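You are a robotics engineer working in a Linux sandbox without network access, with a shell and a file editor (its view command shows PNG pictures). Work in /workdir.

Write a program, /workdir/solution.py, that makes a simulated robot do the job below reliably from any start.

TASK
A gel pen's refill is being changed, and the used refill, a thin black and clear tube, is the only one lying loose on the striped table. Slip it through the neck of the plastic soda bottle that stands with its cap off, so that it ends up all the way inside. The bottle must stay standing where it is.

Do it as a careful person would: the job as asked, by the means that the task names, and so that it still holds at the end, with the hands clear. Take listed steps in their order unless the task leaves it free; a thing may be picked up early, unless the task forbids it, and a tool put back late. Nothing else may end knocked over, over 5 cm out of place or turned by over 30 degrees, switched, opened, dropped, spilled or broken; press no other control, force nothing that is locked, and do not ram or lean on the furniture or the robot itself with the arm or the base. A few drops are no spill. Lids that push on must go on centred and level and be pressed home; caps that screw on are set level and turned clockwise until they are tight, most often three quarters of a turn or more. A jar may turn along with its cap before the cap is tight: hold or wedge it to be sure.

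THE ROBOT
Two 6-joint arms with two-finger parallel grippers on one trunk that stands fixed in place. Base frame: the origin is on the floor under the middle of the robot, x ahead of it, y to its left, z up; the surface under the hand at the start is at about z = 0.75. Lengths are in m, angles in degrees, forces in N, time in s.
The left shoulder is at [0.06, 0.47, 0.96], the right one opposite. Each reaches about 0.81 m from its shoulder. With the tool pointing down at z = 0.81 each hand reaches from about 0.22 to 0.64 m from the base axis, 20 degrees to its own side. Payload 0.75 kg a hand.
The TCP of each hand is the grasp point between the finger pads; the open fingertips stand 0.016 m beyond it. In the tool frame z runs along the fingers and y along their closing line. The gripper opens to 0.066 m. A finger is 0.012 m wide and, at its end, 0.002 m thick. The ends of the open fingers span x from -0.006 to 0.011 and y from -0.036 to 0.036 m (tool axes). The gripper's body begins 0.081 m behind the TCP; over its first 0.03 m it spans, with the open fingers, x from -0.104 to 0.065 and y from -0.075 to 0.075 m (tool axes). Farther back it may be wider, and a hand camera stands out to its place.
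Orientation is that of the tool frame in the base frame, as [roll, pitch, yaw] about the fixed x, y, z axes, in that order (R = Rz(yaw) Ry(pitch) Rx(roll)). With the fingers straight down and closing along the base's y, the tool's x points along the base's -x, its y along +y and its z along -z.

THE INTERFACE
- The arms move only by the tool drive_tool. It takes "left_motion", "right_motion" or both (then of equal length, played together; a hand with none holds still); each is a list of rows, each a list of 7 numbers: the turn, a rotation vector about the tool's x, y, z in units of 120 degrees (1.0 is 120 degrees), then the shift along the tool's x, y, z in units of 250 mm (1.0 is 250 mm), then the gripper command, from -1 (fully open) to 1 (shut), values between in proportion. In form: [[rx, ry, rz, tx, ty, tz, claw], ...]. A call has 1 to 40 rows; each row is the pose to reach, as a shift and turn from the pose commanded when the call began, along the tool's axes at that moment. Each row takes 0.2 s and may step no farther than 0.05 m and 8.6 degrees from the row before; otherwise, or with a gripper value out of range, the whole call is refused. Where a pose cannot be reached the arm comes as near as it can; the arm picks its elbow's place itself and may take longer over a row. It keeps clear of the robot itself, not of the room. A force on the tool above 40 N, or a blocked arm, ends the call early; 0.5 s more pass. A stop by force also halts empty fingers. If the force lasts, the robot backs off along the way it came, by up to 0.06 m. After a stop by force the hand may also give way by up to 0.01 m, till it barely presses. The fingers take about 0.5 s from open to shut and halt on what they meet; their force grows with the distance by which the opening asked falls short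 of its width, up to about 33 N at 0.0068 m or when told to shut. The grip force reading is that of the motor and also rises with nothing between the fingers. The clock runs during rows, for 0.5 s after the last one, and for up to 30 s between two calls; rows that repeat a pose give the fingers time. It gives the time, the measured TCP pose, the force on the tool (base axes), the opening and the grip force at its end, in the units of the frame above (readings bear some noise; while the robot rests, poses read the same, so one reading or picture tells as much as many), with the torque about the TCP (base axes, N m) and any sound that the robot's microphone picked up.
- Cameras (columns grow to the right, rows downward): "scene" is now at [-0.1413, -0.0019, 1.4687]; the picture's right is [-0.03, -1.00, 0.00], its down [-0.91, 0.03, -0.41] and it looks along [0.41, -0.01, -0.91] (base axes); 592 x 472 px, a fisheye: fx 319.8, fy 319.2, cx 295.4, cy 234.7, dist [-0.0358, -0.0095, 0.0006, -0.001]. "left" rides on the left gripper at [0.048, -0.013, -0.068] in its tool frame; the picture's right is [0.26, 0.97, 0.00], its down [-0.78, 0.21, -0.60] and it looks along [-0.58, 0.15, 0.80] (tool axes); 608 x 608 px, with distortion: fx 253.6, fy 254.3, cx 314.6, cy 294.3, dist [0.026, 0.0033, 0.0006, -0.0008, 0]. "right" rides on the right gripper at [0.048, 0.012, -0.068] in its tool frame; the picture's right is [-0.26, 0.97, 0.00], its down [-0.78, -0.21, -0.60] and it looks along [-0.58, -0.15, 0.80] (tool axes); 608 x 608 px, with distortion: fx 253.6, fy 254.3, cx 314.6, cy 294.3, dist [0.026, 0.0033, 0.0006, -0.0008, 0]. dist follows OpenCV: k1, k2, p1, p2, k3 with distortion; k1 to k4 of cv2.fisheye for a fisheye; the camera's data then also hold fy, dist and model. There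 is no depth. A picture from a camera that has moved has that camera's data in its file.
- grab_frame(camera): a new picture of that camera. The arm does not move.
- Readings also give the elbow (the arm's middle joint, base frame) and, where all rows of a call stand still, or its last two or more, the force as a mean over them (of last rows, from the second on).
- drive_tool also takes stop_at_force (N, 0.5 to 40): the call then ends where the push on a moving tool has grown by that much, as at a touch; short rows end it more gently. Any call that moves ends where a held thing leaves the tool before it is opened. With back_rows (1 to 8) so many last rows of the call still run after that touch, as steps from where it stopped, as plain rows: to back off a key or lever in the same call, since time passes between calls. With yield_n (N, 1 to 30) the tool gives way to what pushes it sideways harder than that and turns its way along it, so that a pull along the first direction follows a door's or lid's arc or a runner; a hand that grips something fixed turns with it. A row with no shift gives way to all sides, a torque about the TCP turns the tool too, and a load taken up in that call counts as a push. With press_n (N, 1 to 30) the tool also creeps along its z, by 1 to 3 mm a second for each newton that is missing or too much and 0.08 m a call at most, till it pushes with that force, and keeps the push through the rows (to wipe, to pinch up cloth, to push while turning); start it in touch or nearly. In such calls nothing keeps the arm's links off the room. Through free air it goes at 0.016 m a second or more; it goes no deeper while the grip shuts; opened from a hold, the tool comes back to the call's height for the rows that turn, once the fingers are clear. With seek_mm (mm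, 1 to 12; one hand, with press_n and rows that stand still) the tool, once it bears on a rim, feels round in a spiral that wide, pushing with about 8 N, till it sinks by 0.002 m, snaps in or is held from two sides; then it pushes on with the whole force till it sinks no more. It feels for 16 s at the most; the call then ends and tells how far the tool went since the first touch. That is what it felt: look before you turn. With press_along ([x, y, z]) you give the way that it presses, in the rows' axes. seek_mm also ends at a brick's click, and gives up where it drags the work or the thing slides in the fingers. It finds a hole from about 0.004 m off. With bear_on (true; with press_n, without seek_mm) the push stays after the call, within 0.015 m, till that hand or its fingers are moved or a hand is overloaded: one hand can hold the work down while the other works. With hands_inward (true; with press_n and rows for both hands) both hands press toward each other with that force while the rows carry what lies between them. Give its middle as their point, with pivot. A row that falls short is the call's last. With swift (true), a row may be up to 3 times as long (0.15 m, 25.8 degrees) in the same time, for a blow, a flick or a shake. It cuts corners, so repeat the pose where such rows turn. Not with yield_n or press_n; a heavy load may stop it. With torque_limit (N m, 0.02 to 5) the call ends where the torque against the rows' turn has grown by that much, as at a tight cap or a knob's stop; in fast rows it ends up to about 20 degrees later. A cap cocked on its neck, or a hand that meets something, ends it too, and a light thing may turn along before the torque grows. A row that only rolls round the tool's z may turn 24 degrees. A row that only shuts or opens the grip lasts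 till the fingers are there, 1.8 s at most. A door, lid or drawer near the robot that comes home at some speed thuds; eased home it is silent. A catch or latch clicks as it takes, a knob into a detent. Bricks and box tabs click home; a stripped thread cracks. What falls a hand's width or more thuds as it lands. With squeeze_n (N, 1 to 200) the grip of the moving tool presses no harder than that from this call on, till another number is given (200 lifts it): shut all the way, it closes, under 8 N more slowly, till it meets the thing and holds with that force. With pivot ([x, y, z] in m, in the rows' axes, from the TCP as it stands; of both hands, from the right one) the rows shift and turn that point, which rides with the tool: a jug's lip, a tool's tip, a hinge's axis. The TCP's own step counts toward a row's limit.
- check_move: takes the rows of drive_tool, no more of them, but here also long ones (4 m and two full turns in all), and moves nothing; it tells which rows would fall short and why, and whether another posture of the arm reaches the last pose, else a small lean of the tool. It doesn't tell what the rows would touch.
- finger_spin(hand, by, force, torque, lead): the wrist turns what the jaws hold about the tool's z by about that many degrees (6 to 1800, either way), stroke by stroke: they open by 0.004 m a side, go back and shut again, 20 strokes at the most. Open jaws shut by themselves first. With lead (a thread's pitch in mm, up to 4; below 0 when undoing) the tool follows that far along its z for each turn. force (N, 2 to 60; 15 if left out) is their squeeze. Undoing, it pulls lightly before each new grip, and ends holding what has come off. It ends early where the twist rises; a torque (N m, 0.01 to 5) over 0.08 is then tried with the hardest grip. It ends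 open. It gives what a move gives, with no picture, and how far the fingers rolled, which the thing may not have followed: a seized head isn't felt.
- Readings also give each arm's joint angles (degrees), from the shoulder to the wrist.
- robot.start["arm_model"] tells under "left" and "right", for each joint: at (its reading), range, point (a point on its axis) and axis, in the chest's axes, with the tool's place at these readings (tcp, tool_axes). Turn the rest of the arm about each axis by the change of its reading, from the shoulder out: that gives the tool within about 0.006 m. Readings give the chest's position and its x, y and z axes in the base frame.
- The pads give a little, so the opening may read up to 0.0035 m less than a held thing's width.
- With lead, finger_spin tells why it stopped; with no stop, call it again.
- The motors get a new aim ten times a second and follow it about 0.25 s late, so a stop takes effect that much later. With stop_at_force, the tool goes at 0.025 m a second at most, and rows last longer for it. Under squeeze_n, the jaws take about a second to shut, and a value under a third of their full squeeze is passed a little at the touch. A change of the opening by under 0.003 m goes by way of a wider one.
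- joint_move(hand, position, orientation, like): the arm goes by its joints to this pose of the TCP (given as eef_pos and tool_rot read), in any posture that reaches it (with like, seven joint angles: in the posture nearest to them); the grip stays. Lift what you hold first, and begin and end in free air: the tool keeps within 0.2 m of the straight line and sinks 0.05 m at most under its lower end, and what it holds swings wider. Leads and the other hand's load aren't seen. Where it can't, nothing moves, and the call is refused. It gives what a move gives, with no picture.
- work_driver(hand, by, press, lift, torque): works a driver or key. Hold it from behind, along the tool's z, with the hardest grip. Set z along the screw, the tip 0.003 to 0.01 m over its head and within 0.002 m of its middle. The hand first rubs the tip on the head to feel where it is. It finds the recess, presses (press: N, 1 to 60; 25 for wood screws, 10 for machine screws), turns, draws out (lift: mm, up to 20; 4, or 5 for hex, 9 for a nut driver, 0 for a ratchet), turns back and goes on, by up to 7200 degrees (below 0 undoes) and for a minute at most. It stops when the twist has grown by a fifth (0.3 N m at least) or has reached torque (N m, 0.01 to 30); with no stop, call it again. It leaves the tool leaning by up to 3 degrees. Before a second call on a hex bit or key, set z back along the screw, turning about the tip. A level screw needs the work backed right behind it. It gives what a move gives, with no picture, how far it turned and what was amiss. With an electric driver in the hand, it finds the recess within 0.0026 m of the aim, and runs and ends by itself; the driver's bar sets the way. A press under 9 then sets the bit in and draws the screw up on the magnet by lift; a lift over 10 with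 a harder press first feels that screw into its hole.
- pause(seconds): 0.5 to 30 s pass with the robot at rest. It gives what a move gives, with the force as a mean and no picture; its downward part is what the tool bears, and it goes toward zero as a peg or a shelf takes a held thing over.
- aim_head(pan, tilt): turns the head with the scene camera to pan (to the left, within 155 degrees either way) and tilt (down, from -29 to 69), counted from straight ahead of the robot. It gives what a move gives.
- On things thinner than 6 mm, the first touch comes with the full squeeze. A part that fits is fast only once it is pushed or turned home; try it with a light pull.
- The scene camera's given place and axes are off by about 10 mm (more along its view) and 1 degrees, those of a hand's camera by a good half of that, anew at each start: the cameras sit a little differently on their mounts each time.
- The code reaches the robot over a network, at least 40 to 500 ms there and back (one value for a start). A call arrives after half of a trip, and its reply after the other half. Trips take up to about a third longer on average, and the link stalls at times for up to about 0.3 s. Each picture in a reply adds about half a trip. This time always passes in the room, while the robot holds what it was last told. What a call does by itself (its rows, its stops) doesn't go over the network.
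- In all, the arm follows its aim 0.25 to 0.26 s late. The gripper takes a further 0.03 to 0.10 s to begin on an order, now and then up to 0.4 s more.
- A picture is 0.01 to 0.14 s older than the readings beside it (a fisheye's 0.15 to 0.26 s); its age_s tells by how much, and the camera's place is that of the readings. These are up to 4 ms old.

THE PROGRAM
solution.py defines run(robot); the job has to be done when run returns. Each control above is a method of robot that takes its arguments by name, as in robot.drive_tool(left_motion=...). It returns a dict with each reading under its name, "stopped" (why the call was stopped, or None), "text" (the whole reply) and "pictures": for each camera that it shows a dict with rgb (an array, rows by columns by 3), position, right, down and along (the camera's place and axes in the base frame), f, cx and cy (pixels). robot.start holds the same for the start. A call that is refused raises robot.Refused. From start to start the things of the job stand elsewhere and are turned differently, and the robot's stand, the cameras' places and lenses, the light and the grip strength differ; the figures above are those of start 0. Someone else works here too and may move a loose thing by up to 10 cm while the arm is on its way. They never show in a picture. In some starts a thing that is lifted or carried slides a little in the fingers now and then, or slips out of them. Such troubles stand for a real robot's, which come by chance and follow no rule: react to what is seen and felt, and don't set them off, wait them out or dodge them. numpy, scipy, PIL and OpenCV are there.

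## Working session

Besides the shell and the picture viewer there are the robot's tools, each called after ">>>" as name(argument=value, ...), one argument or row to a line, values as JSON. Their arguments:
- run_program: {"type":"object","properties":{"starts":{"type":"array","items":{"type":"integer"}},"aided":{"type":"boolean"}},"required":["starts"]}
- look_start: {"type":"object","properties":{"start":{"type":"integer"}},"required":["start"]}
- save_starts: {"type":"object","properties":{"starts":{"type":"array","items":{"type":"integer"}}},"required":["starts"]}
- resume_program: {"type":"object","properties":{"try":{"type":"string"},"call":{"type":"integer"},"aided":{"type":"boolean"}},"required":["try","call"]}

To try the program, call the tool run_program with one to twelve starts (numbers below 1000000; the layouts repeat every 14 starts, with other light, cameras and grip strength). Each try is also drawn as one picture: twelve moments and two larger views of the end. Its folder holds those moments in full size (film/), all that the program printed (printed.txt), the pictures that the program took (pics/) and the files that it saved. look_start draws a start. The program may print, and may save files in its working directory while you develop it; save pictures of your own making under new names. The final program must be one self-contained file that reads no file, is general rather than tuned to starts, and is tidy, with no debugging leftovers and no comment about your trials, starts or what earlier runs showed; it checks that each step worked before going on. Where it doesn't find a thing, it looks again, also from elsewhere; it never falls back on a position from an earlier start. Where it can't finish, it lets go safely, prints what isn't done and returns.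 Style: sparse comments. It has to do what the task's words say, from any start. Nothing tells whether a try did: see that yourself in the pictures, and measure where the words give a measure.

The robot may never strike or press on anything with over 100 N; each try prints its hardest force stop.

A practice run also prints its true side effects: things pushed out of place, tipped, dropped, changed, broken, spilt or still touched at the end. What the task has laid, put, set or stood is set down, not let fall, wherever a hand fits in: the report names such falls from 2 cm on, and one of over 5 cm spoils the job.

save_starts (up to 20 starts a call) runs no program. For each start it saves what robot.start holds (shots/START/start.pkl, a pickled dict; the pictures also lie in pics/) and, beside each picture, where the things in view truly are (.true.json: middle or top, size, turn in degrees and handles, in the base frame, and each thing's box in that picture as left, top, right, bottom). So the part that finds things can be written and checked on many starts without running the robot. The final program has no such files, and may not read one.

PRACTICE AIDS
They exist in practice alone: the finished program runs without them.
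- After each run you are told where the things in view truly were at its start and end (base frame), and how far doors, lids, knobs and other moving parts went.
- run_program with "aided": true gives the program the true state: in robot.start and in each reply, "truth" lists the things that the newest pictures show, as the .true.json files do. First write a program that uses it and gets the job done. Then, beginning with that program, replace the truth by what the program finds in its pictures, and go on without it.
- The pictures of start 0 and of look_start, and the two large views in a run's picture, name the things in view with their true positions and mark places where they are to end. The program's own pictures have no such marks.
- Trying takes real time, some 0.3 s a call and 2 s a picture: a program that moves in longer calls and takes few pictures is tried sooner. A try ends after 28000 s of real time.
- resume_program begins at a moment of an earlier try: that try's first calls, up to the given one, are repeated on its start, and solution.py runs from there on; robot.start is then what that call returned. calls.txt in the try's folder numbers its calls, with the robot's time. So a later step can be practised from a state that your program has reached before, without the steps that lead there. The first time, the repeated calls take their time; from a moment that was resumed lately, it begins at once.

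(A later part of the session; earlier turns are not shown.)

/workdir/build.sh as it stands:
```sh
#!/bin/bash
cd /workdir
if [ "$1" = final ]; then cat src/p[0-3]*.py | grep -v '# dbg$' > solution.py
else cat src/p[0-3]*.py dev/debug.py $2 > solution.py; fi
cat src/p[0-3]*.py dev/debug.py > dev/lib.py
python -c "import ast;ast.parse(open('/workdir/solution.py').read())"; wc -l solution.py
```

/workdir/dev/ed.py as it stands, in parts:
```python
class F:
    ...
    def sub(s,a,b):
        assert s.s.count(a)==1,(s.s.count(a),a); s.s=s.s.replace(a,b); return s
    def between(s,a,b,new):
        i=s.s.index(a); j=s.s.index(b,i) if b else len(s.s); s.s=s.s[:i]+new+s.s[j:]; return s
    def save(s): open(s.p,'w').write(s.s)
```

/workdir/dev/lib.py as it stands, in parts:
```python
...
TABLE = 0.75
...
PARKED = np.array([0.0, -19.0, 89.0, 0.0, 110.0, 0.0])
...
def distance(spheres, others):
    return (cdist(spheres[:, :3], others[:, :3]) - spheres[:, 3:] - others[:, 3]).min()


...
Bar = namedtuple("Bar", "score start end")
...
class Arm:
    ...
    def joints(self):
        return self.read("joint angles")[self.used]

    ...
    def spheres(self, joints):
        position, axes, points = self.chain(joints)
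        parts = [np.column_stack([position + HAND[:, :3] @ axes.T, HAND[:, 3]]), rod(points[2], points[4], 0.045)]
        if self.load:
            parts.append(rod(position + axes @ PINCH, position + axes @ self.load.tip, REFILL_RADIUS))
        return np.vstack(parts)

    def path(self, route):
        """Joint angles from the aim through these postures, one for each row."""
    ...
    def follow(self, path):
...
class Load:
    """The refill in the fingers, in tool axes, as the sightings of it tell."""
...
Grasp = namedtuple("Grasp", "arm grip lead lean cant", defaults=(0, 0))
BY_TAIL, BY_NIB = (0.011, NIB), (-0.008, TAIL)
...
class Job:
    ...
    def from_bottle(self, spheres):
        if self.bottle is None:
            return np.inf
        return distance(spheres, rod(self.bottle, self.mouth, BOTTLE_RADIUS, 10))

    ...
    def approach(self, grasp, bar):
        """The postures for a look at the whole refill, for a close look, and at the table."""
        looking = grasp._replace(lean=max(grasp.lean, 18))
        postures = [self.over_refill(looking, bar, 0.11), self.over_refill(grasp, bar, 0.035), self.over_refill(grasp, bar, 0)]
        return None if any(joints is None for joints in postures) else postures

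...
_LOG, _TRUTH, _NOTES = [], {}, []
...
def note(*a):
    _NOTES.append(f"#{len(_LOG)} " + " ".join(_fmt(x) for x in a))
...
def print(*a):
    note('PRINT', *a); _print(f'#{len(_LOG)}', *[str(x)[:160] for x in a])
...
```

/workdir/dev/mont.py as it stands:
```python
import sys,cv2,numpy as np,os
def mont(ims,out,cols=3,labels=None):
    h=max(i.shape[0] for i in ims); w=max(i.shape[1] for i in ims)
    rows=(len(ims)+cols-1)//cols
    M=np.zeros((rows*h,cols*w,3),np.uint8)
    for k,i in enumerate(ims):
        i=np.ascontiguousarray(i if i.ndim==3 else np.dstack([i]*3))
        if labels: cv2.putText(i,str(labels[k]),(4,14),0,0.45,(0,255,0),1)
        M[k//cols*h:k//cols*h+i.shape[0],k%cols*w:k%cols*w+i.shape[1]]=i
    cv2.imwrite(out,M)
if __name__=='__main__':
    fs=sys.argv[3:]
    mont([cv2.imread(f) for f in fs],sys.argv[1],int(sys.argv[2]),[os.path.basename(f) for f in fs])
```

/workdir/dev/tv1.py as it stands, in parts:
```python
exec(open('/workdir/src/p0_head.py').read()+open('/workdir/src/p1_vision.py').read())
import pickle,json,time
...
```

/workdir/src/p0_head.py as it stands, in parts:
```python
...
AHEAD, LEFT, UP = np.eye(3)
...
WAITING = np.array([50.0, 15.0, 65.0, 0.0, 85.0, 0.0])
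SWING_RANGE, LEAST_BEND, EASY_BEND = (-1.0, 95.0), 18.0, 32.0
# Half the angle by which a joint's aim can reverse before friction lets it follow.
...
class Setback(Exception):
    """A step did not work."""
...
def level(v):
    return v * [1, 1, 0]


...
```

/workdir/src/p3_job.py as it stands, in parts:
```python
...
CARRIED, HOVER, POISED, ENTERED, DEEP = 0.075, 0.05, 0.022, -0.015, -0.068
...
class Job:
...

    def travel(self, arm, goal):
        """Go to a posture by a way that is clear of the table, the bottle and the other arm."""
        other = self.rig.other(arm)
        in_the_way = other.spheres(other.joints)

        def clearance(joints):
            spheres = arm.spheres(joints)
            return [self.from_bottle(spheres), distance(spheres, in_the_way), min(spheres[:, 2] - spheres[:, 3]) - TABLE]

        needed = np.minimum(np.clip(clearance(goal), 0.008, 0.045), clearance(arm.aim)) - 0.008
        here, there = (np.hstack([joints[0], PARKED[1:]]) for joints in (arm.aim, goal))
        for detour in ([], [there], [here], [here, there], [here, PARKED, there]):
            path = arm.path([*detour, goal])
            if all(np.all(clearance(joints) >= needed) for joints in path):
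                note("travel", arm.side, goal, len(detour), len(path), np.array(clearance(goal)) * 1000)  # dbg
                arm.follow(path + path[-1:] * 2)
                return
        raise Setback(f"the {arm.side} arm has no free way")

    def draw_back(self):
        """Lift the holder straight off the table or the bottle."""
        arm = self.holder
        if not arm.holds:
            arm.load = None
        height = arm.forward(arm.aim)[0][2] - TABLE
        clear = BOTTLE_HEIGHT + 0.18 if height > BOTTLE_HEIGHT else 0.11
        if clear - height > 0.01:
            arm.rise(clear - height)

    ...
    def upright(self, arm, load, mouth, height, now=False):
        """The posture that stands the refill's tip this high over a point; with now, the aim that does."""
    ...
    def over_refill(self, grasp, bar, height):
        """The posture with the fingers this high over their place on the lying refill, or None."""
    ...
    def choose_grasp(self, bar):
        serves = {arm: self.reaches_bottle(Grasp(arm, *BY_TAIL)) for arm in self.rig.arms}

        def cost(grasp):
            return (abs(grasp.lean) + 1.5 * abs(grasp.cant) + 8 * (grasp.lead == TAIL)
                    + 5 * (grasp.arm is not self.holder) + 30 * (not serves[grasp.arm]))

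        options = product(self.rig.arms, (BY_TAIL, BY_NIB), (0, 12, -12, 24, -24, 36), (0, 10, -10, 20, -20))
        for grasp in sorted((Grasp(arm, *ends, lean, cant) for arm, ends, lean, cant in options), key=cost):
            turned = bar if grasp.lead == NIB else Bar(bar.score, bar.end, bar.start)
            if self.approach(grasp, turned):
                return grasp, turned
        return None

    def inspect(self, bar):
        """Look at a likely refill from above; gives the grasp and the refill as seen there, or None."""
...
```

```bash
cd /workdir && cat src/p1_vision.py; cat dev/debug.py; cat dev/ed.py; cat dev/summ.py; ls; ls runs 2>/dev/null | tail -20
```

```text
# Pictures

Bar = namedtuple("Bar", "score start end")
BottleFit = namedtuple("BottleFit", "score foot axes")


class View:
    """A picture, as log brightness, with its camera's model."""

    def __init__(self, picture):
        self.colour = np.log(np.asarray(picture["rgb"], np.float32) + 12)
        self.shade = np.ascontiguousarray(self.colour[..., 1])
        self.place = np.array(picture["position"], float)
        axes = np.column_stack([picture[k] for k in ("right", "down", "along")])
        self.axes = Rotation.from_matrix(axes).as_matrix()
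        self.focal = np.array([picture["f"], picture.get("fy", picture["f"])])
        self.centre = np.array([picture["cx"], picture["cy"]])
        self.dist = np.array(picture.get("dist", np.zeros(5)), float)
        self.fisheye = picture.get("model") == "fisheye"

    def pixels(self, points):
        x, y, z = np.moveaxis((points - self.place) @ self.axes, -1, 0)
        k = self.dist
        if self.fisheye:
            r = np.hypot(x, y) + 1e-12
            t = np.arctan2(r, z)
            t2 = t * t
            s = t * (1 + t2 * (k[0] + t2 * (k[1] + t2 * (k[2] + t2 * k[3])))) / r
            u, v = x * s, y * s
        else:
            x, y = x / np.maximum(z, 1e-3), y / np.maximum(z, 1e-3)
            r2 = x * x + y * y
            s = 1 + r2 * (k[0] + r2 * (k[1] + r2 * k[4]))
            u = x * s + 2 * k[2] * x * y + k[3] * (r2 + 2 * x * x)
            v = y * s + 2 * k[3] * x * y + k[2] * (r2 + 2 * y * y)
        return np.stack([u, v], -1) * self.focal + self.centre

    def at(self, points, image=None):
        """The picture's values at these points in space; NaN outside it."""
        u, v = np.moveaxis(self.pixels(points), -1, 0)
        return map_coordinates(self.shade if image is None else image, [v, u], order=1, cval=np.nan)

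    def pixel_size(self, point):
        return np.linalg.norm(point - self.place) / self.focal[0]


def grid(middle, rows, columns, half_rows, half_columns, step):
    a = np.arange(-round(half_rows / step), round(half_rows / step) + 1) * step
    b = np.arange(-round(half_columns / step), round(half_columns / step) + 1) * step
    return middle + a[:, None, None] * rows + b[None, :, None] * columns


def shifted(image, rows, columns):
    shift = np.float32([[1, 0, -columns], [0, 1, -rows]])
    return cv2.warpAffine(image, shift, image.shape[::-1], borderMode=cv2.BORDER_REPLICATE)


def peaks(score, spacing, count):
    found = np.argwhere((score == maximum_filter(score, spacing)) & (score > 0))
    return [tuple(p) for p in found[np.argsort(-score[tuple(found.T)])[:count]]]


def darkness(view, points, across):
    """How much darker a line of the refill's width is than both of its sides."""
    side = REFILL_RADIUS + 0.001 + 1.8 * view.pixel_size(points.reshape(-1, 3).mean(0))
    core = np.mean([view.at(points + across * d) for d in (-0.0015, 0, 0.0015)], 0)
    sides = np.minimum(view.at(points + across * side), view.at(points - across * side))
    return np.nan_to_num(sides - core)


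def evened(contrast):
    """Contrast that saturates, so that a bright background counts no more than a dull one."""
    return np.tanh(np.maximum(contrast, -0.2) / 0.5)


def centre_line(view, start, end, normal):
    across = np.cross(normal, unit(end - start))
    first, last = np.reshape(np.meshgrid(*[np.linspace(-0.004, 0.004, 25)] * 2), (2, -1))
    lines = np.linspace(start + np.outer(first, across), end + np.outer(last, across), 40)
    contrast = darkness(view, lines, across).clip(0)
    score = (contrast / (contrast.max(1, keepdims=True) + 0.15)).mean(0)
    weight = np.maximum(score - 0.9 * score.max(), 1e-9)
    return start + across * np.average(first, weights=weight), end + across * np.average(last, weights=weight)


def trace_bar(view, middle, along, normal, length):
    """Fit a roughly known dark bar in the plane with this normal, and find its ends."""
    def reach(way):
        places = np.arange(0, 0.09, 0.0005)
        profile = darkness(view, middle + np.outer(places, way), across)
        rough = places[np.argmax(np.cumsum(np.minimum(evened(profile), score) - 0.45 * score))]
        last = places >= rough - 0.03
        local = np.median(profile[last & (places <= max(rough - 0.008, 0))])
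        return places[np.argmax(np.cumsum((np.minimum(profile, local) - 0.55 * local) * last * (places <= rough)))]

    start, end = middle - along * length / 2, middle + along * length / 2
    for _ in range(2):
        start, end = centre_line(view, start, end, normal)
        middle, along = (start + end) / 2, unit(end - start)
        across = np.cross(normal, along)
        score = np.median(evened(darkness(view, np.linspace(start, end), across)))
        start, end = middle - along * max(reach(-along), 0.004), middle + along * max(reach(along), 0.004)
    return Bar(score, start, end)


def find_bars(view, middle, along, normal, extent, length, sweep=90, count=5):
    """Thin dark bars of about this length in a plane, the best first."""
    across = np.cross(normal, along)
    step = np.clip(0.8 * view.pixel_size(middle), 0.0008, 0.002)
    points = grid(middle, along, across, *extent, step)
    patch = cv2.GaussianBlur(view.at(points), (0, 0), 0.0009 / step)
    side = (REFILL_RADIUS + 0.001 + 1.8 * view.pixel_size(middle)) / step
    third = length / 3 / step
    best, best_angle = np.zeros_like(patch), np.zeros_like(patch)
    for angle in np.radians(np.arange(-sweep, sweep + 1, 3)):
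        c, s = np.cos(angle), np.sin(angle)
        sides = np.minimum(shifted(patch, -s * side, c * side), shifted(patch, s * side, -c * side))
        ridge = evened(np.nan_to_num(sides - patch))
        piece = np.mean([shifted(ridge, c * d, s * d) for d in np.linspace(-0.42, 0.42, 6) * third], 0)
        pieces = [shifted(piece, c * d, s * d) for d in (-third, 0, third)]
        beyond = [shifted(piece, c * d, s * d) for d in np.array([-1, 1]) * 0.9 * BLACK / step]
        score = (np.min(pieces, 0) + np.mean(pieces, 0)) / 2 - np.maximum(np.mean(beyond, 0), 0)
        best_angle[score > best] = angle
        best = np.maximum(best, score)
    return [trace_bar(view, points[p], along * np.cos(best_angle[p]) + across * np.sin(best_angle[p]), normal, length)
            for p in peaks(best, int(0.03 / step), count)]


def tail_first(view, bar):
    """The bar, turned so that it starts at the clear tail."""
    def pallor(end, outward):
        line = end + np.linspace(NIB + 0.004, TAIL - 0.004, 20)[:, None] * outward
        side = np.cross(UP, outward) * (2 * REFILL_RADIUS + 2 * view.pixel_size(end))
        blue = view.colour[..., 2] - view.colour[..., 0]
        seen = 0.0
        for image in (blue, view.shade):
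            step = view.at(line, image) - (view.at(line + side, image) + view.at(line - side, image)) / 2
            seen += abs(np.median(np.nan_to_num(step)))
        return seen

    along = unit(bar.end - bar.start)
    if pallor(bar.start, -along) >= pallor(bar.end, along):
        return bar
    return Bar(bar.score, bar.end, bar.start)


def same_way(bar, other):
    return bar if (bar.end - bar.start) @ (other.end - other.start) > 0 else Bar(bar.score, bar.end, bar.start)


def find_lying_refills(view, middle, extent, least):
    """Bars on the table like the refill's black part, from tail to nib, the likeliest first."""
    def misfit(bar):
        return abs(np.linalg.norm(bar.end - bar.start) / BLACK - 1)

    bars = find_bars(view, level(middle) + UP * (TABLE + REFILL_RADIUS), AHEAD, UP, extent, 0.9 * BLACK, count=8)
    bars = [tail_first(view, bar) for bar in bars if bar.score > least and misfit(bar) < 0.22]
    return sorted(bars, key=lambda bar: 3 * misfit(bar) - bar.score)


def find_near_end(view, bar):
    """The lying bar anew, from a close view that shows only its first part, or None."""
    along = unit(bar.end - bar.start)
    for part in find_bars(view, bar.start + 0.028 * along, along, UP, (0.02, 0.03), 0.04, sweep=15, count=2):
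        if part.score > 0.5 and np.linalg.norm(part.start - bar.start) < 0.03:
            return Bar(part.score, part.start, part.start + BLACK * unit(part.end - part.start))
    return None


def find_held_refill(view, end, along):
    """The black part of the refill, expected to hang this way down to this end, or None."""
    normal = unit(np.cross(np.cross(along, view.place - end), along))
    bars = find_bars(view, end - 0.03 * along, along, normal, (0.035, 0.05), 0.048, sweep=27)
    note("held", [(b.score, np.linalg.norm(b.end - b.start) * 1000, np.linalg.norm(b.end - end) * 1000) for b in bars[:3]])  # dbg
    bars = [bar for bar in bars if bar.score > 0.45 and 0.4 < np.linalg.norm(bar.end - bar.start) / BLACK < 1.35]
    return max(bars, key=lambda bar: bar.score - 10 * np.linalg.norm(bar.end - end), default=None)


def shows_refill_inside(view, foot):
    """Whether a dark line crosses the bottle's clear band between its feet and its label."""
    away = view.place - foot
    across, slope = unit(np.cross(UP, away)), away[2] / np.linalg.norm(level(away))
    low, high = (FEET_RADIUS + 0.008) * slope, DASH_HEIGHTS[0] - 0.01 - 0.8 * BOTTLE_RADIUS * slope
    offset, slant = np.reshape(np.meshgrid(np.arange(-0.028, 0.028, 0.0005), np.arange(-0.009, 0.009, 0.0005)), (2, -1))
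    lines = np.linspace(foot + UP * low + np.outer(offset - slant, across),
                        foot + UP * high + np.outer(offset + slant, across), 20)
    note("inside", np.percentile(darkness(view, lines, across), 20, axis=0).max(), (high - low) * 1000)  # dbg
    return np.percentile(darkness(view, lines, across), 20, axis=0).max() > 0.2


def find_feet(view, middle, extent, count):
    """Places on the table with five dark spots in a ring, as (score, place), the best first."""
    step = 0.0015
    points = grid(np.array([middle[0], middle[1], TABLE + FEET_HEIGHT]), AHEAD, LEFT, *extent, step)
    redness = view.colour[..., 0] - view.colour[..., 1]
    patch = cv2.GaussianBlur(view.at(points, view.shade - redness), (0, 0), 1.2)
    angles = np.radians(np.arange(0, 360, 12))
    on_ring = [shifted(patch, x, y) for x, y, _ in ring(FEET_RADIUS / step, 0, angles)]
    outside = [shifted(patch, x, y) for x, y, _ in ring(1.75 * FEET_RADIUS / step, 0, angles)]
    period = len(angles) // FEET
    best = np.zeros_like(patch)
    for phase in range(period):
        spots = [np.min([patch, outside[i], on_ring[i - period // 2], on_ring[(i + period // 2) % len(angles)]], 0)
                 - on_ring[i] for i in range(phase, len(angles), period)]
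        best = np.maximum(best, np.nan_to_num(np.sort(spots, 0)[:3].clip(0).mean(0)))
    return [(best[p], points[p] - UP * FEET_HEIGHT) for p in peaks(best, 21, count)]


def fit_bottle(view, foot):
    """The bottle's pose in the view's frame, from its feet and the dashed borders of its label."""
    facing = np.radians(bearing(view.place - foot))
    arc = np.radians(np.linspace(-64.8, 64.8, 37))
    taper = np.cos(arc)
    angles = np.array([facing + arc, facing + np.pi + arc] * 2)
    borders = np.array([ring(BOTTLE_RADIUS, h, a) for h, a in zip(np.repeat(DASH_HEIGHTS, 2), angles)])
    wave = taper * np.exp(1j * DASHES * angles) / taper.sum()
    around = np.linspace(0, 2 * np.pi, 40, endpoint=False)
    feet = np.array([ring(FEET_RADIUS + d, FEET_HEIGHT, around) for d in (-0.003, 0, 0.003)])
    dregs = 2 * view.colour[..., 0] - 3 * view.colour[..., 1]

    def pose(x):
        """x: shift of the foot (mm), range (per cent) and lean (degrees)."""
        x = np.atleast_2d(x)
        flat = np.zeros((len(x), 1))
        origin = view.place + (foot + np.hstack([x[:, :2], flat]) / 1000 - view.place) * (1 + x[:, 2:3] / 100)
        return origin, Rotation.from_rotvec(np.hstack([x[:, 3:], flat]), degrees=True).as_matrix()

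    def dashes(origin, axes):
        values = np.nan_to_num(view.at(origin[:, None, None] + np.einsum("nij,akj->naki", axes, borders)))
        values = values - (np.roll(values, 2, -1) + np.roll(values, -2, -1)) / 2
        values[..., [0, 1, -2, -1]] = 0
        spread = np.sqrt(np.average(values**2, -1, taper) + 0.04**2)
        return np.sqrt(2) * (values * wave).sum(-1) / spread

    def cost(x):
        origin, axes = pose(x)
        spots = np.nan_to_num(view.at(origin[0] + feet @ axes[0].T, dregs)).mean(0)
        in_ring = np.sqrt(2) * abs(np.mean(spots * np.exp(1j * FEET * around))) / (spots.std() + 0.05)
        return -abs(dashes(origin, axes).mean()) - 0.7 * in_ring

    leans = np.arange(-10, 10.1, 0.5)
    guesses = np.array([(0, 0, s, a, b) for s in np.arange(-7.5, 8, 2.5) for a in leans for b in leans])
    match = np.abs(dashes(*pose(guesses))).mean(1)
    fits = [minimize(cost, x, method="Nelder-Mead",
                     options={"initial_simplex": np.vstack([x, x + np.diag([1, 1, 1, 0.4, 0.4])]),
                              "xatol": 0.02, "fatol": 1e-4})
            for x in guesses[np.argsort(-match)[:5]]]
    origin, axes = pose(min(fits, key=lambda fit: fit.fun).x)
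    return BottleFit(abs(dashes(origin, axes).mean()), origin[0], axes[0])


def find_bottle(view, near, reach):
    """The standing bottle in a close view, within reach of a place, or None."""
    fits = []
    for score, foot in find_feet(view, near, (reach, reach), 4):
        fit = fit_bottle(view, foot)
        note("fit", score, fit.score)  # dbg
        if fit.score > 0.5 and fit.score + score > 0.72 and angle_between(fit.axes[:, 2], UP) < 8:
            fits.append((fit.score + score, fit))
            if fit.score > 0.75:
                break
    return max(fits, key=lambda entry: entry[0])[1] if fits else None


def fingertip_offset(view, position, axes, gap):
    """How far from their true place the fingertips show, in tool axes, and their contrast."""
    step = 0.0004
    corner = position + axes @ [FINGER_CORNER, 0, FINGER_END]
    points = grid(corner, axes[:, 0], axes[:, 1], 0.03, 0.03 + gap / 2, step)
    patch = cv2.GaussianBlur(np.nan_to_num(view.at(points)), (0, 0), 0.8)
    offsets = (points - corner) @ axes
    best = (0.0, np.zeros(3))
    for scale in np.arange(0.86, 1.17, 0.03):
        edges = []
        for sign in (-1, 1):
            def probe(x, y):
                return shifted(patch, x / step, sign * (scale * gap / 2 + y) / step)

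            edges.append(np.mean([probe(-d, -0.0007) - probe(-d, 0.0007) for d in (0.001, 0.003, 0.005, 0.007)], 0))
            edges.append(np.mean([probe(0.0012 - 0.37 * d, d) - probe(-0.0008 - 0.37 * d, d)
                                  for d in (0.001, 0.003, 0.005, 0.007)], 0))
        score = (np.min(edges, 0) + np.mean(edges, 0)) / 2 * (np.abs(offsets).max(-1) < 0.016)
        at = np.unravel_index(np.argmax(score), score.shape)
        best = max(best, (score[at], offsets[at]), key=lambda b: b[0])
    return best[1], best[0]




import pickle as _pickle, time as _time
np.set_printoptions(precision=2, suppress=True, linewidth=220)
_LOG, _TRUTH, _NOTES = [], {}, []
def _fmt(x):
    if isinstance(x, (float, np.floating)): return f"{x:.2f}"
    if isinstance(x, np.ndarray): return str(x.round(2)) if np.abs(x).max() < 10 else str(x.round(1))
    if isinstance(x, (list, tuple)): return "(" + " ".join(_fmt(v) for v in x) + ")"
    return str(x)
def note(*a):
    _NOTES.append(f"#{len(_LOG)} " + " ".join(_fmt(x) for x in a))
def truth_miss():
    if 'old refill' not in _TRUTH or 'soda bottle' not in _TRUTH: return ''
    r, b = _TRUTH['old refill'], _TRUTH['soda bottle']
    return f"TRUE c-b {((np.array(r['centre'])-b['centre'])*1000)[:2].round()} tilt {r['tilt']} yaw {r['yaw']} tip {r['foot_top_z'][0]*1000-980:.0f} btilt {b['tilt']}"
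class _Proxy:
    def __init__(s, r):
        s.r, s.start, s.Refused = r, r.start, r.Refused
        s.keep('start', {}, r.start)
    def keep(s, name, kw, rep):
        t = rep.get('truth'); t = t.get('things', []) if isinstance(t, dict) else t or []
        for o in t:
            if o['name'] in ('old refill', 'soda bottle') and (o['name'] not in _TRUTH or np.abs(np.subtract(o['centre'], _TRUTH[o['name']]['centre'])).max() > 0.0015) and o['centre'][2] < 0.9:
                note('TRUTH', o['name'], o['centre'][0]*1000, o['centre'][1]*1000, o['centre'][2]*1000, o['yaw'], o['tilt'])
            _TRUTH[o['name']] = o
        _LOG.append((name, kw, rep))
        if name != 'start':
            for line in rep.get('text', '').splitlines():
                if any(w in line.lower() for w in ('sound', 'short', 'stopped', 'heard', 'clear of')): note('TEXT', line[:300])
        return rep
    def __getattr__(s, name):
        return lambda **kw: s.keep(name, kw, getattr(s.r, name)(**kw))
_run, _print = run, print
def print(*a):
    note('PRINT', *a); _print(f'#{len(_LOG)}', *[str(x)[:160] for x in a])
def run(robot):
    t0 = _time.process_time()
    try: _run(_Proxy(robot))
    finally:
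        _print('calls', len(_LOG), 'pics', sum(n == 'grab_frame' for n, _, _ in _LOG), 'cpu %.0f' % (_time.process_time() - t0))
        _pickle.dump(_LOG, open('log.pkl', 'wb')); open('notes.txt', 'w').write("\n".join(_NOTES) + "\n")
class F:
    def __init__(s,p): s.p='/workdir/src/'+p; s.s=open(s.p).read()
    def sub(s,a,b):
        assert s.s.count(a)==1,(s.s.count(a),a); s.s=s.s.replace(a,b); return s
    def between(s,a,b,new):
        i=s.s.index(a); j=s.s.index(b,i) if b else len(s.s); s.s=s.s[:i]+new+s.s[j:]; return s
    def save(s): open(s.p,'w').write(s.s)
import sys,re,glob,numpy as np
def nums(s): return [float(x) for x in re.findall(r'-?\d+\.?\d*',s)]
for d in sorted(sum((glob.glob(f'/workdir/runs/{a}_start*') for a in sys.argv[1:]),[]),key=lambda d:nums(d)):
    L=[l.rstrip().split(' ',1)[1] for l in open(d+'/notes.txt') if ' ' in l]
    g=lambda k:[l[len(k):] for l in L if l.startswith(k)]
    fits=np.array([nums(l) for l in g('fit ')]); sg=g('sight ')
    sc=[nums(l)[1] for l in sg]; ln=[nums(l)[2] for l in sg]
    miss=[np.hypot(*nums(l)[9:11]) for l in sg]
    tm=[np.hypot(*nums(l.split('TRUE c-b')[1])[:2]) for l in sg if 'TRUE' in l]
    ins=[nums(l)[:2] for l in g('inside ')]
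    print(d.split('/')[-1],'feet',[nums(l)[0] for l in g('feet ')],'cand',[nums(l)[0] for l in g('candidate ')],'seen',len(g('seen ')),'grip',[nums(l)[0] for l in g('gripped ')],'fit',fits.min(0) if len(fits) else None,'held %.2f %d-%d'%(min(sc),min(ln),max(ln)) if sc else '','miss',' '.join('%.0f'%m for m in miss[1::2]),'true',' '.join('%.0f'%m for m in tm[1::2]),'in',ins,'bring',len(g('bring ')))
build.sh
dev
pics
runs
shots
solution.py
src
start0
view
007_start12611
007_start14007
007_start1403
007_start15403
007_start16811
007_start2805
007_start4211
007_start5603
007_start7005
007_start8411
007_start9803
008_start31
008_start33
008_start35
008_start37
008_start39
009_start31
009_start33
009_start37
009_start39
```

```bash
cd /workdir && head -30 runs/009_start33/notes.txt | cut -c1-220; echo; grep -n -B12 -A8 "not seen" runs/009_start37/notes.txt | cut -c1-240; grep -h travel runs/009_start31/notes.txt
```

```text
#0 TRUTH old refill 431.00 36.00 752.00 0.00 90
#0 TRUTH soda bottle 463.00 -203.00 865.00 3.00 0
#1 PRINT mode relay
#1 travel right [  0. -19.  89.   0. 110.   0.] 0 8 [  inf 779.4 400. ]
#4 feet 0.18 [ 476.  -217.5  750. ]
#4 stations ((80 0.25) (145 0.25))
#4 travel right [ 40.5 -19.  112.7 -10.3  60.1  22.3] 0 7 [125.8 604.  301. ]
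#6 fit 0.33 0.93
#6 bottle 0.93 [ 465.  -215.6  750. ] [ 0.62 -2.12]
#6 travel right [  0. -19.  89.   0. 110.   0.] 0 7 [289.6 779.4 400. ]
#9 candidate 0.83 [442.5  54.2 752.5] [442.7 -19.2 752.5]
#9 grasp right (-0.01 0.04 12 0) [442.7 -19.2 752.5] [442.5  54.2 752.5]
#9 PRINT Setback: the right arm has no free way.
#11 candidate 0.83 [442.5  54.  752.5] [442.7 -19.  752.5]
#11 grasp right (-0.01 0.04 12 0) [442.7 -19.  752.5] [442.5  54.  752.5]
#11 PRINT Setback: the right arm has no free way.
#13 candidate 0.83 [442.4  54.  752.5] [442.7 -19.  752.5]
#13 grasp right (-0.01 0.04 12 0) [442.7 -19.  752.5] [442.4  54.  752.5]
#13 PRINT Setback: the right arm has no free way.
#15 candidate 0.83 [442.4  54.2 752.5] [442.7 -19.2 752.5]
#15 grasp right (-0.01 0.04 12 0) [442.7 -19.2 752.5] [442.4  54.2 752.5]
#15 PRINT Setback: the right arm has no free way.
#17 candidate 0.83 [442.4  54.  752.5] [442.7 -19.  752.5]
#17 grasp right (-0.01 0.04 12 0) [442.7 -19.  752.5] [442.4  54.  752.5]
#17 PRINT Setback: the right arm has no free way.
#17 PRINT Not done: the refill was not seen inside the bottle.

83-#64 bring [-2.7  4.9 47.3] 5.24 [ 1.3   1.08 -1.61  0.    0.77 -5.23] [ 49.8  17.1  91.5  -0.3 -18.3  -0.1]
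84-#65 bring [-1.1  1.2 49.1] 0.73 [ 0.16  1.42  1.58  0.   -3.12 -0.72] [ 51.   17.9  90.   -0.5 -17.1  -4.3]
85-#66 bring [ 1.3 -2.8 33.8] 0.62 [-0.09  0.43  1.31  0.   -1.13  0.13] [ 51.2  19.5  91.1  -1.1 -20.6  -4.8]
86-#67 bring [ 0.7  1.1 21.7] 0.21 [ 0.07  0.05 -0.19  0.    0.19  0.2 ] [ 51.2  19.8  92.7   0.4 -21.9  -6.2]
87-#68 fit 0.35 0.88
88-#68 bottle 0.88 [479.4 -28.6 750. ] [ 0.26 -1.18]
89-#68 held ((0.91 79.50 8.09) (0.91 80.00 8.22) (0.91 79.50 8.16))
90-#68 sight 1 0.91 79.50 [90.5  5.4  8.4] [ 1.   -0.09  0.01] [ 0.3  0.7 18.6] TRUE c-b [-1.  1.] tilt 179 yaw 54.0 tip 20 btilt 0
91-#68 travel right [51.7  3.5 88.8 -6.2 60.5 13.3] 0 7 [125.8  46.5 301. ]
92-#70 fit 0.29 0.88
93-#70 bottle 0.88 [474.1 -24.  750. ] [-0.26 -2.46]
94-#70 held ((0.83 143.50 17.70) (0.52 146.00 37.33) (0.58 124.00 44.49))
95:#70 PRINT Setback: the held refill was not seen.
96-#71 travel right [  0. -19.  89.   0. 110.   0.] 0 12 [438.6 362.4 399.6]
97-#72 travel left [50. 15. 65.  0. 85.  0.] 1 32 [155.4 428.1 304.5]
98-#73 stations ((70 0.28) (125 0.25))
99-#73 travel left [ 49.9  15.7  88.1   0.  -13.7  -0. ] 1 32 [ 42.5 371.6 302.5]
100-#74 bring [-2.8  1.9 76.2] 0.30 [-0.12  1.4   1.67  0.   -3.34  0.13] [ 50.   15.1  88.5  -0.4 -13.3   0.2]
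101-#75 bring [ 1.1 -1.2 58.9] 0.20 [ 0.    0.3   1.2   0.   -1.3  -0.01] [ 49.9  16.7  89.9   0.7 -16.8  -0.7]
102-#76 bring [-0.7 -0.8 50.2] 0.30 [-0.03 -0.    0.01  0.    0.03 -0.3 ] [ 49.9  17.   91.2   0.3 -18.1  -0.1]
103-#76 travel right [ 31.9  11.2  78.5  19.9  70.3 -46.7] 0 12 [125.8  76.8 301. ]
#1 travel right [  0. -19.  89.   0. 110.   0.] 0 13 [  inf 419.9 399.9]
#2 travel left [  0. -19.  89.   0. 110.   0.] 0 12 [  inf 784.6 399.9]
#5 travel right [ 53.4  -3.4  97.1 -14.   61.8  30.8] 0 11 [125.8 498.5 301. ]
#7 travel right [  0. -19.  89.   0. 110.   0.] 0 11 [372.7 783.1 399.9]
#10 travel left [ 35.5  30.8  83.5  17.8  56.7 115.7] 0 14 [144.6 543.6 109.2]
#12 travel left [ 42.4  41.4  77.4   0.   61.1 128.3] 0 3 [113.9 535.1  35. ]
#27 travel left [50. 15. 65.  0. 85.  0.] 0 28 [192.6 434.7 300.5]
#31 travel left [  0. -19.  89.   0. 110.   0.] 0 12 [531.9 785.9 399.9]
#32 travel right [ 49.8  -8.5 102.6  -8.   59.   17.2] 0 10 [125.8 527.  301. ]
#34 travel right [  0. -19.  89.   0. 110.   0.] 0 10 [372.7 784.  399.9]
#37 travel left [  53.7   21.1  100.6  -17.3   42.7 -163.4] 0 32 [131.9 502.8 103.4]
#39 travel left [  54.    37.    86.7  -11.9   57.5 -169.9] 0 3 [104.3 481.4  29.1]
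#55 travel left [50. 15. 65.  0. 85.  0.] 0 38 [192.6 434.2 300.5]
#56 travel left [55.  24.9 73.9  0.  -8.8 -0. ] 1 33 [ 42.5 306.2 302.5]
#59 travel right [ 49.8  -8.5 102.6  -8.   59.   17.2] 0 10 [125.8  52.2 301. ]
#61 travel right [ 21.9   4.5  87.5  24.5  73.9 -62.1] 0 7 [125.9  81.1 301. ]
#66 travel right [ 49.8  -8.5 102.6  -8.   59.   17.2] 0 7 [125.8  51.1 301. ]
#71 travel right [ 21.9   4.5  87.5  24.5  73.9 -62.1] 0 7 [125.9  94.1 301. ]
#77 travel right [ 49.8  -8.5 102.6  -8.   59.   17.2] 0 7 [125.8  62.7 301. ]
#82 travel right [ 21.9   4.5  87.5  24.5  73.9 -62.1] 1 17 [125.9  73.5 301. ]
#84 travel right [  0. -19.  89.   0. 110.   0.] 0 13 [372.7 297.3 399.9]
#85 travel left [  0. -19.  89.   0. 110.   0.] 0 18 [531.9 783.7 399.9]
```

```bash
cd /workdir && cat dev/show.py; sed -n 45,82p runs/009_start37/notes.txt | cut -c1-200; python - <<'E'
import pickle,cv2
L=pickle.load(open('runs/009_start37/log.pkl','rb'))
for i,(n,k,r) in enumerate(L):
    if n=='grab_frame' and 64<i<71: print(i,k)
r=L[69][2]['pictures']['right']['rgb']
cv2.imwrite('view/a.png',cv2.resize(r[...,::-1],None,fx=1.5,fy=1.5))
E
```

```text
import sys,pickle,cv2,numpy as np
from mont import mont
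ims,lab=[],[]
for a in sys.argv[2:]:
    run,idx=a.split(':'); L=pickle.load(open(f'/workdir/runs/{run}/log.pkl','rb'))
    for i in idx.split(','):
        p=list(L[int(i)-1][2]['pictures'].values())[0]; ims.append(np.ascontiguousarray(np.asarray(p['rgb'])[...,::-1])); lab.append(f'{run} #{i}')
mont(ims,'/workdir/view/a.png',int(sys.argv[1]),lab)
#38 candidate 0.78 [496.  168.  752.5] [492.8  98.  752.5]
#38 grasp left (0.01 0.02 0 0) [496.  168.  752.5] [492.8  98.  752.5]
#38 travel left [ 26.9  33.4  78.7  18.7  61.6 106.1] 0 14 [127.3 601.6 109.2]
#40 tips [ 1.2  6.4 -0. ] 0.93
#40 seen 0.96 [500.4 164.7 752.5] [492.1  94.2 752.5]
#40 travel left [ 33.4  45.9  68.8   0.   65.3 116.6] 0 3 [ 92.5 593.8  35. ]
#42 tips [0.8 6.  0. ] 0.79
#42 near 0.93 [498.  161.6 752.5] [487.5  87.3 752.5]
#43 above [-0.  -0.5 28.2] [-18.8  12.8   1.9]
#44 above [ 2.1 -2.8 25.5] [-1.2  2.3  4.9]
#45 down 25.50 7.60 0.40 -0.40
#46 down 17.90 3.60 -0.60 0.10
#47 down 14.30 1.70 1.30 0.05
#48 down 12.60 3.20 1.10 0.75
#49 down 9.40 3.20 -0.20 0.17
#50 down 6.20 4.90 -1.90 0.39
#51 down 1.30 2.00 1.00 2.19
#52 down -0.70 0.10 3.90 5.59
#53 TRUTH old refill 499.00 137.00 753.00 176.00 90
#54 gripped 3.60 [501.7 173.3 765. ] [499.9 175.4 766. ]
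#54 TRUTH old refill 490.00 142.00 826.00 176.00 91
#55 travel left [50. 15. 65.  0. 85.  0.] 0 27 [155.4 429.  300.2]
#56 stations ((90 0.25) (135 0.25))
#56 travel left [ 49.9  15.7  88.1   0.  -13.7  -0. ] 1 32 [ 42.5 372.4 302.5]
#57 bring [-2.7  1.3 78. ] 0.30 [-0.06  1.32  1.78  0.   -3.35 -0.16] [ 50.   15.1  88.2   1.  -13.   -0.8]
#58 bring [ 0.2 -1.9 59.7] 0.30 [-0.12  0.37  1.16  0.   -1.24  0.06] [ 50.   16.6  90.   -0.3 -16.9   0.2]
#59 bring [ 0.8  1.4 49.9] 0.30 [ 0.09  0.04  0.11  0.   -0.39  0.18] [ 49.6  17.   91.1  -1.6 -17.8   1.3]
#60 bring [ 0.7  1.  49.1] 0.30 [ 0.03 -0.02 -0.11  0.    0.06  0.29] [ 49.8  17.   91.3  -0.2 -18.2  -0.1]
#60 travel right [51.7  3.5 88.8 -6.2 60.5 13.3] 0 12 [125.8  54.1 301. ]
#62 fit 0.28 0.87
#62 bottle 0.87 [474.1 -23.6 750. ] [-0.16 -2.44]
#62 held ((0.98 71.00 6.17) (0.79 124.00 26.76) (0.53 149.50 36.76))
#62 sight 0 0.98 71.00 [86.3  0.9  8.2] [ 1.   -0.    0.01] [-1.7  5.5 50. ] TRUE c-b [ 4. 12.] tilt 176 yaw 55.0 tip 49 btilt 0
#62 travel right [ 28.4  17.8  68.9  23.6  78.  -58.6] 0 7 [125.8  83.3 301. ]
#64 fit 0.34 0.88
#64 bottle 0.88 [479.3 -29.3 750. ] [ 0.27 -1.25]
#64 held ((0.92 68.50 3.83) (0.22 97.00 52.58) (0.74 8.50 62.64))
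#64 sight 1 0.92 68.50 [87.5  6.7  8.4] [ 1.   -0.1   0.01] [-2.7  4.9 47.3] TRUE c-b [ 4. 12.] tilt 176 yaw 55.0 tip 47 btilt 0
67 {'camera': 'right'}
69 {'camera': 'right'}
```

View /workdir/view/a.png

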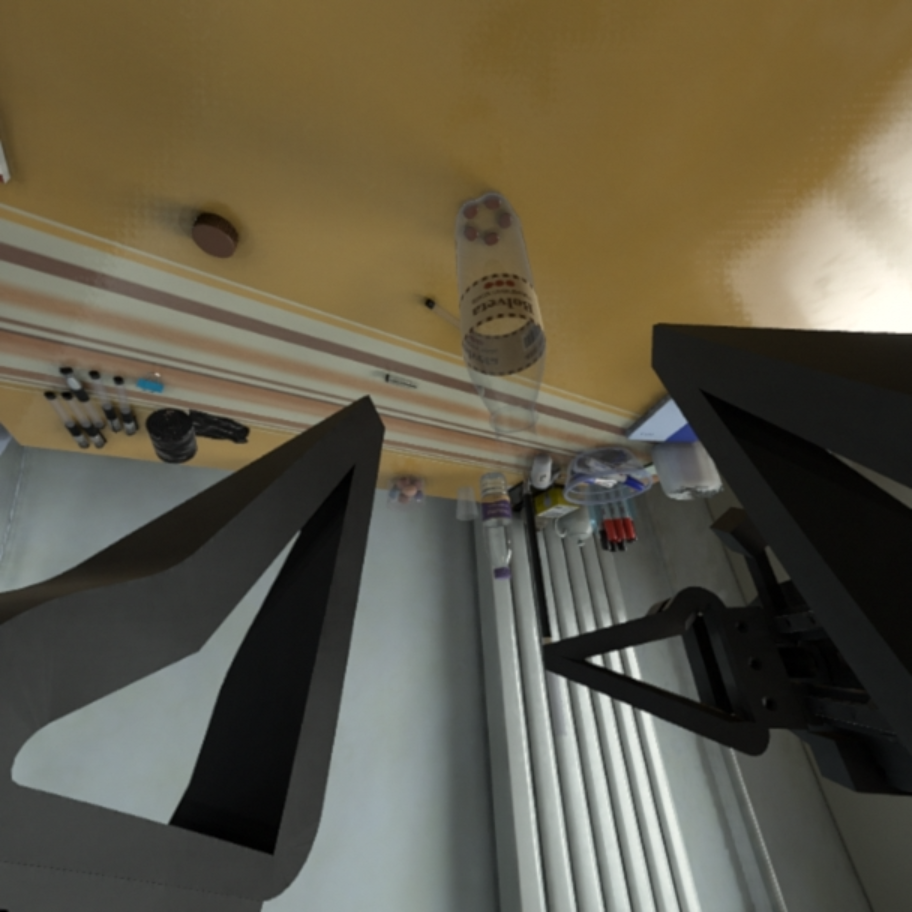

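```bash
cd /workdir/dev && cat > t_route.py <<'E'
import pickle,numpy as np
import lib
from lib import *
L=pickle.load(open('../runs/009_start33/log.pkl','rb'))
class R: start=L[0][2]
j=Job(R); j.bottle=np.array([.465,-.2156,.75])
for a in j.rig.arms: a.aim=PARKED.copy()
g,b=Grasp(j.rig.arms[1],*BY_NIB,12,0),Bar(1,np.array([.4427,-.0192,.7525]),np.array([.4425,.054,.7525]))
goal=j.approach(g,b)[0]; arm=g.arm
print(j.approach(g,b))
other=j.rig.arms[0]; w=other.spheres(other.joints)
def cl(q):
    s=arm.spheres(q); return np.array([j.from_bottle(s),distance(s,w),min(s[:,2]-s[:,3])-TABLE])*1000
print(cl(goal))
there=np.hstack([goal[0],PARKED[1:]])
for d in ([],[there]):
    print(np.array([cl(q)[0] for q in arm.path([*d,goal])]).round())
E
python t_route.py; cat tl.py | head -30; python -c "
import pickle;B=pickle.load(open('bench.pkl','rb'));print(type(B),len(B)); print(B[0].keys() if isinstance(B,list) and isinstance(B[0],dict) else [type(x) for x in B[0]])"
```

```text
#0 [array([ 45.55,  44.93,  57.8 ,  13.9 ,  64.87, 130.77]), array([ 47.09,  53.78,  54.45,   9.19,  63.19, 133.33]), array([ 47.09,  57.07,  55.02,   9.53,  59.4 
#0 [ 27.4  444.38 109.24]
#0 [262. 234. 205. 175. 146. 117.  88.  61.  37.  16. -13.  -8.   7.  -7. -17.  -1.  27.]
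#0 [275. 265. 259. 257. 261. 257. 259. 242. 225. 208. 191. 175. 159. 144. 131. 119. 110. 102.  88.  71.  55.  40.  28.  19.  17.  20.  27.]
from lib import *
import pickle,glob,sys,lib
from builtins import print
S,H,Nn,FS=[],[],[],[]
for d in sorted(glob.glob('../runs/00[5-7]_start*')):
    L=pickle.load(open(d+'/log.pkl','rb')); t=L[0][2]['truth']; t=t['things'] if isinstance(t,dict) else t
    c=np.array([o for o in t if o['name']=='old refill'][0]['centre']); c[2]=.7525
    for n in [l.split() for l in open(d+'/notes.txt')]:
        if n[1] not in('candidate','seen','near'): continue
        v=View(list(L[int(n[0][1:])-1][2]['pictures'].values())[0])
        if n[1]=='near':
            b=find_near_end(v,Bar(1,c+LEFT*.028,c-LEFT*.047)); Nn.append((b.score,(b.start-c)[1]*1000,bearing(b.end-b.start))); continue
        bars=find_lying_refills(v,AREA_MIDDLE,AREA_EXTENT) if n[1]=='candidate' else find_lying_refills(v,c,(.14,.14))
        b=bars[0]; (S if n[1]=='candidate' else H).append((len(bars),b.score,np.linalg.norm(b.end-b.start)*1000,np.linalg.norm(b.start-c-LEFT*.028)*1000,bearing(b.end-b.start)))
        FS+=[(n[1],x.score,np.linalg.norm(x.end-x.start)*1000,*x.start[:2]) for x in bars[1:]]
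for A in (S,H,Nn): print(np.percentile(A,[0,50,100],axis=0).T.round(2).tolist())
print(lib._fmt(FS))
I=[]
for o in pickle.load(open('bench.pkl','rb')):
    v=View(o['pic']); fit=BottleFit(*max(o['fits'],key=lambda x:x[0]+x[1][0])[1]); B=o['B']
    v.place,v.axes=B+(v.place-fit.foot)@fit.axes,fit.axes.T@v.axes
    r=shows_refill_inside(v,B); x=[float(k) for k in lib._NOTES[-1].replace('(',' ').replace(')',' ').split()[2:4]] or [0,0]
    I.append((o['kind']=='inside',r,*x))
I=np.array(I,float)
for k in (0,1): print('inside' if k else 'empty',np.percentile(I[I[:,0]==k,1:],[0,50,95,100],axis=0).T.round(2).tolist())
<class 'list'> 282
dict_keys(['name', 'kind', 'station', 'pic', 'B', 'refill', 'fits'])
```

```bash
cd /workdir/dev && python - <<'E'
from ed import F
f=F('p3_job.py')
f.between('    def travel(self, arm, goal):','    def draw_back(self):','''    def free_path(self, arm, goal, other_posture):
        """A path to this posture that is clear of the table, the bottle and the other arm, or None."""
        in_the_way = self.rig.other(arm).spheres(other_posture)

        def clearance(joints):
            spheres = arm.spheres(joints)
            return [self.from_bottle(spheres), distance(spheres, in_the_way), min(spheres[:, 2] - spheres[:, 3]) - TABLE]

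        def ways_out(joints):
            raised, folded = np.clip(joints + RAISE, *arm.range.T), np.hstack([joints[0], PARKED[1:]])
            return [], [raised], [folded], [raised, folded], [raised, folded, PARKED]

        needed = np.minimum(np.clip(clearance(goal), 0.008, 0.045), clearance(arm.aim)) - 0.008
        detours = [out + back[::-1] for out, back in product(ways_out(arm.aim), ways_out(goal))]
        for detour in sorted(detours, key=lambda stops: np.abs(np.diff([arm.aim, *stops, goal], axis=0))[:, :3].sum()):
            path = arm.path([*detour, goal])
            if all(np.all(clearance(joints) >= needed) for joints in path):
                note("path", arm.side, goal, detour, len(path), np.array(clearance(goal)) * 1000)  # dbg
                return path
        return None

    def travel(self, arm, goal):
        path = self.free_path(arm, goal, self.rig.other(arm).joints)
        if path is None:
            raise Setback(f"the {arm.side} arm has no free way")
        arm.follow(path + path[-1:] * 2)

''')
f.sub('''            if self.approach(grasp, turned):
                return grasp, turned
        return None

    def inspect''','''            postures = self.approach(grasp, turned)
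            if postures and self.free_path(grasp.arm, postures[0], PARKED):
                return grasp, turned
        return None

    def inspect''')
f.save()
F('p0_head.py').sub('''SWING_RANGE, LEAST''','''RAISE = np.array([0.0, -20.0, 0.0, 0.0, 20.0, 0.0])
SWING_RANGE, LEAST''').save()
E
cd .. && ./build.sh && cd dev && cat > t_route.py <<'E'
import pickle,numpy as np,time,glob,json
import lib
from lib import *
from builtins import print
L=pickle.load(open('../runs/009_start33/log.pkl','rb'))
class R: start=L[0][2]
j=Job(R); print(j.holder.range)
lay={}
for d in sorted(glob.glob('../runs/00[5-7]_start*')):
    t=pickle.load(open(d+'/log.pkl','rb'))[0][2]['truth']; t=t['things'] if isinstance(t,dict) else t
    g=lambda n:np.array([o for o in t if o['name']==n][0]['centre'])
    lay[int(d.split('start')[1])%14]=(g('old refill'),g('soda bottle'))
pickle.dump(lay,open('lay.pkl','wb'))
def go(arm,q):
    p=j.free_path(arm,q,PARKED); arm.aim=q
    return None if p is None else (lib._NOTES[-1].count('[')-2,len(p))
for k,(r,b) in sorted(lay.items()):
    j.bottle=level(b)+UP*TABLE; r[2]=.7525
    for a in j.rig.arms: a.aim=PARKED.copy(); a.load=None
    t=time.time(); g,bar=j.choose_grasp(Bar(1,r+LEFT*.028,r-LEFT*.047)); t=time.time()-t
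    a=g.arm; P=j.approach(g,bar)
    o=[go(a,P[0]),go(a,P[1])]; a.load=Load(g); a.aim=j.over_refill(g,bar,.11)
    if a.aim is None: a.aim=P[0]
    o+=[go(a,WAITING),go(a,j.upright(a,a.load,j.mouth,CARRIED))]
    print(k,r[:2],b[:2],a.side,g[1:],o,round(t,2))
E
python t_route.py
```

```text
1051 solution.py
[[  -1.   95.]
 [-100.   66.]
 [  18.  174.]
 [-171.  171.]
 [-101.  122.]
 [-171.  171.]]
0 [0.33 0.09] [ 0.45 -0.16] left (0.011, 0.017, 0, 0) [(0, 14), (0, 3), (0, 29), (0, 16)] 0.03
1 [0.33 0.09] [ 0.36 -0.16] left (0.011, 0.017, 0, 0) [(0, 14), (0, 3), (0, 29), (1, 23)] 0.03
2 [0.38 0.14] [ 0.31 -0.16] left (0.011, 0.017, 0, 0) [(0, 15), (0, 3), (0, 29), (0, 16)] 0.03
3 [0.43 0.09] [ 0.46 -0.09] left (0.011, 0.017, 0, 0) [(0, 14), (0, 3), (0, 29), (1, 23)] 0.03
4 [0.38 0.19] [ 0.51 -0.06] left (0.011, 0.017, 0, 0) [(0, 15), (0, 3), (0, 29), (1, 22)] 0.03
5 [0.43 0.04] [ 0.46 -0.2 ] left (0.011, 0.017, 0, 0) [(0, 15), (0, 3), (0, 29), (0, 17)] 0.04
6 [0.38 0.09] [ 0.39 -0.22] left (0.011, 0.017, 0, 0) [(0, 14), (0, 3), (0, 29), (0, 16)] 0.04
7 [0.38 0.04] [ 0.42 -0.14] left (0.011, 0.017, 0, 0) [(0, 14), (0, 3), (0, 29), (1, 23)] 0.03
8 [0.38 0.09] [ 0.46 -0.18] left (0.011, 0.017, 0, 0) [(0, 14), (0, 3), (0, 29), (0, 16)] 0.04
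9 [0.43 0.14] [ 0.48 -0.02] left (0.011, 0.017, 0, 0) [(0, 15), (0, 3), (0, 29), (1, 22)] 0.03
10 [0.38 0.19] [ 0.46 -0.09] left (0.011, 0.017, 0, 0) [(0, 15), (0, 3), (0, 29), (1, 23)] 0.03
11 [0.43 0.09] [ 0.37 -0.07] left (0.011, 0.017, 0, 0) [(0, 14), (0, 3), (0, 29), (1, 26)] 0.04
12 [0.38 0.09] [ 0.31 -0.2 ] left (0.011, 0.017, 0, 0) [(0, 14), (0, 3), (0, 29), (0, 16)] 0.03
13 [0.38 0.04] [ 0.33 -0.18] left (0.011, 0.017, 0, 0) [(0, 14), (0, 3), (0, 29), (0, 16)] 0.03
```

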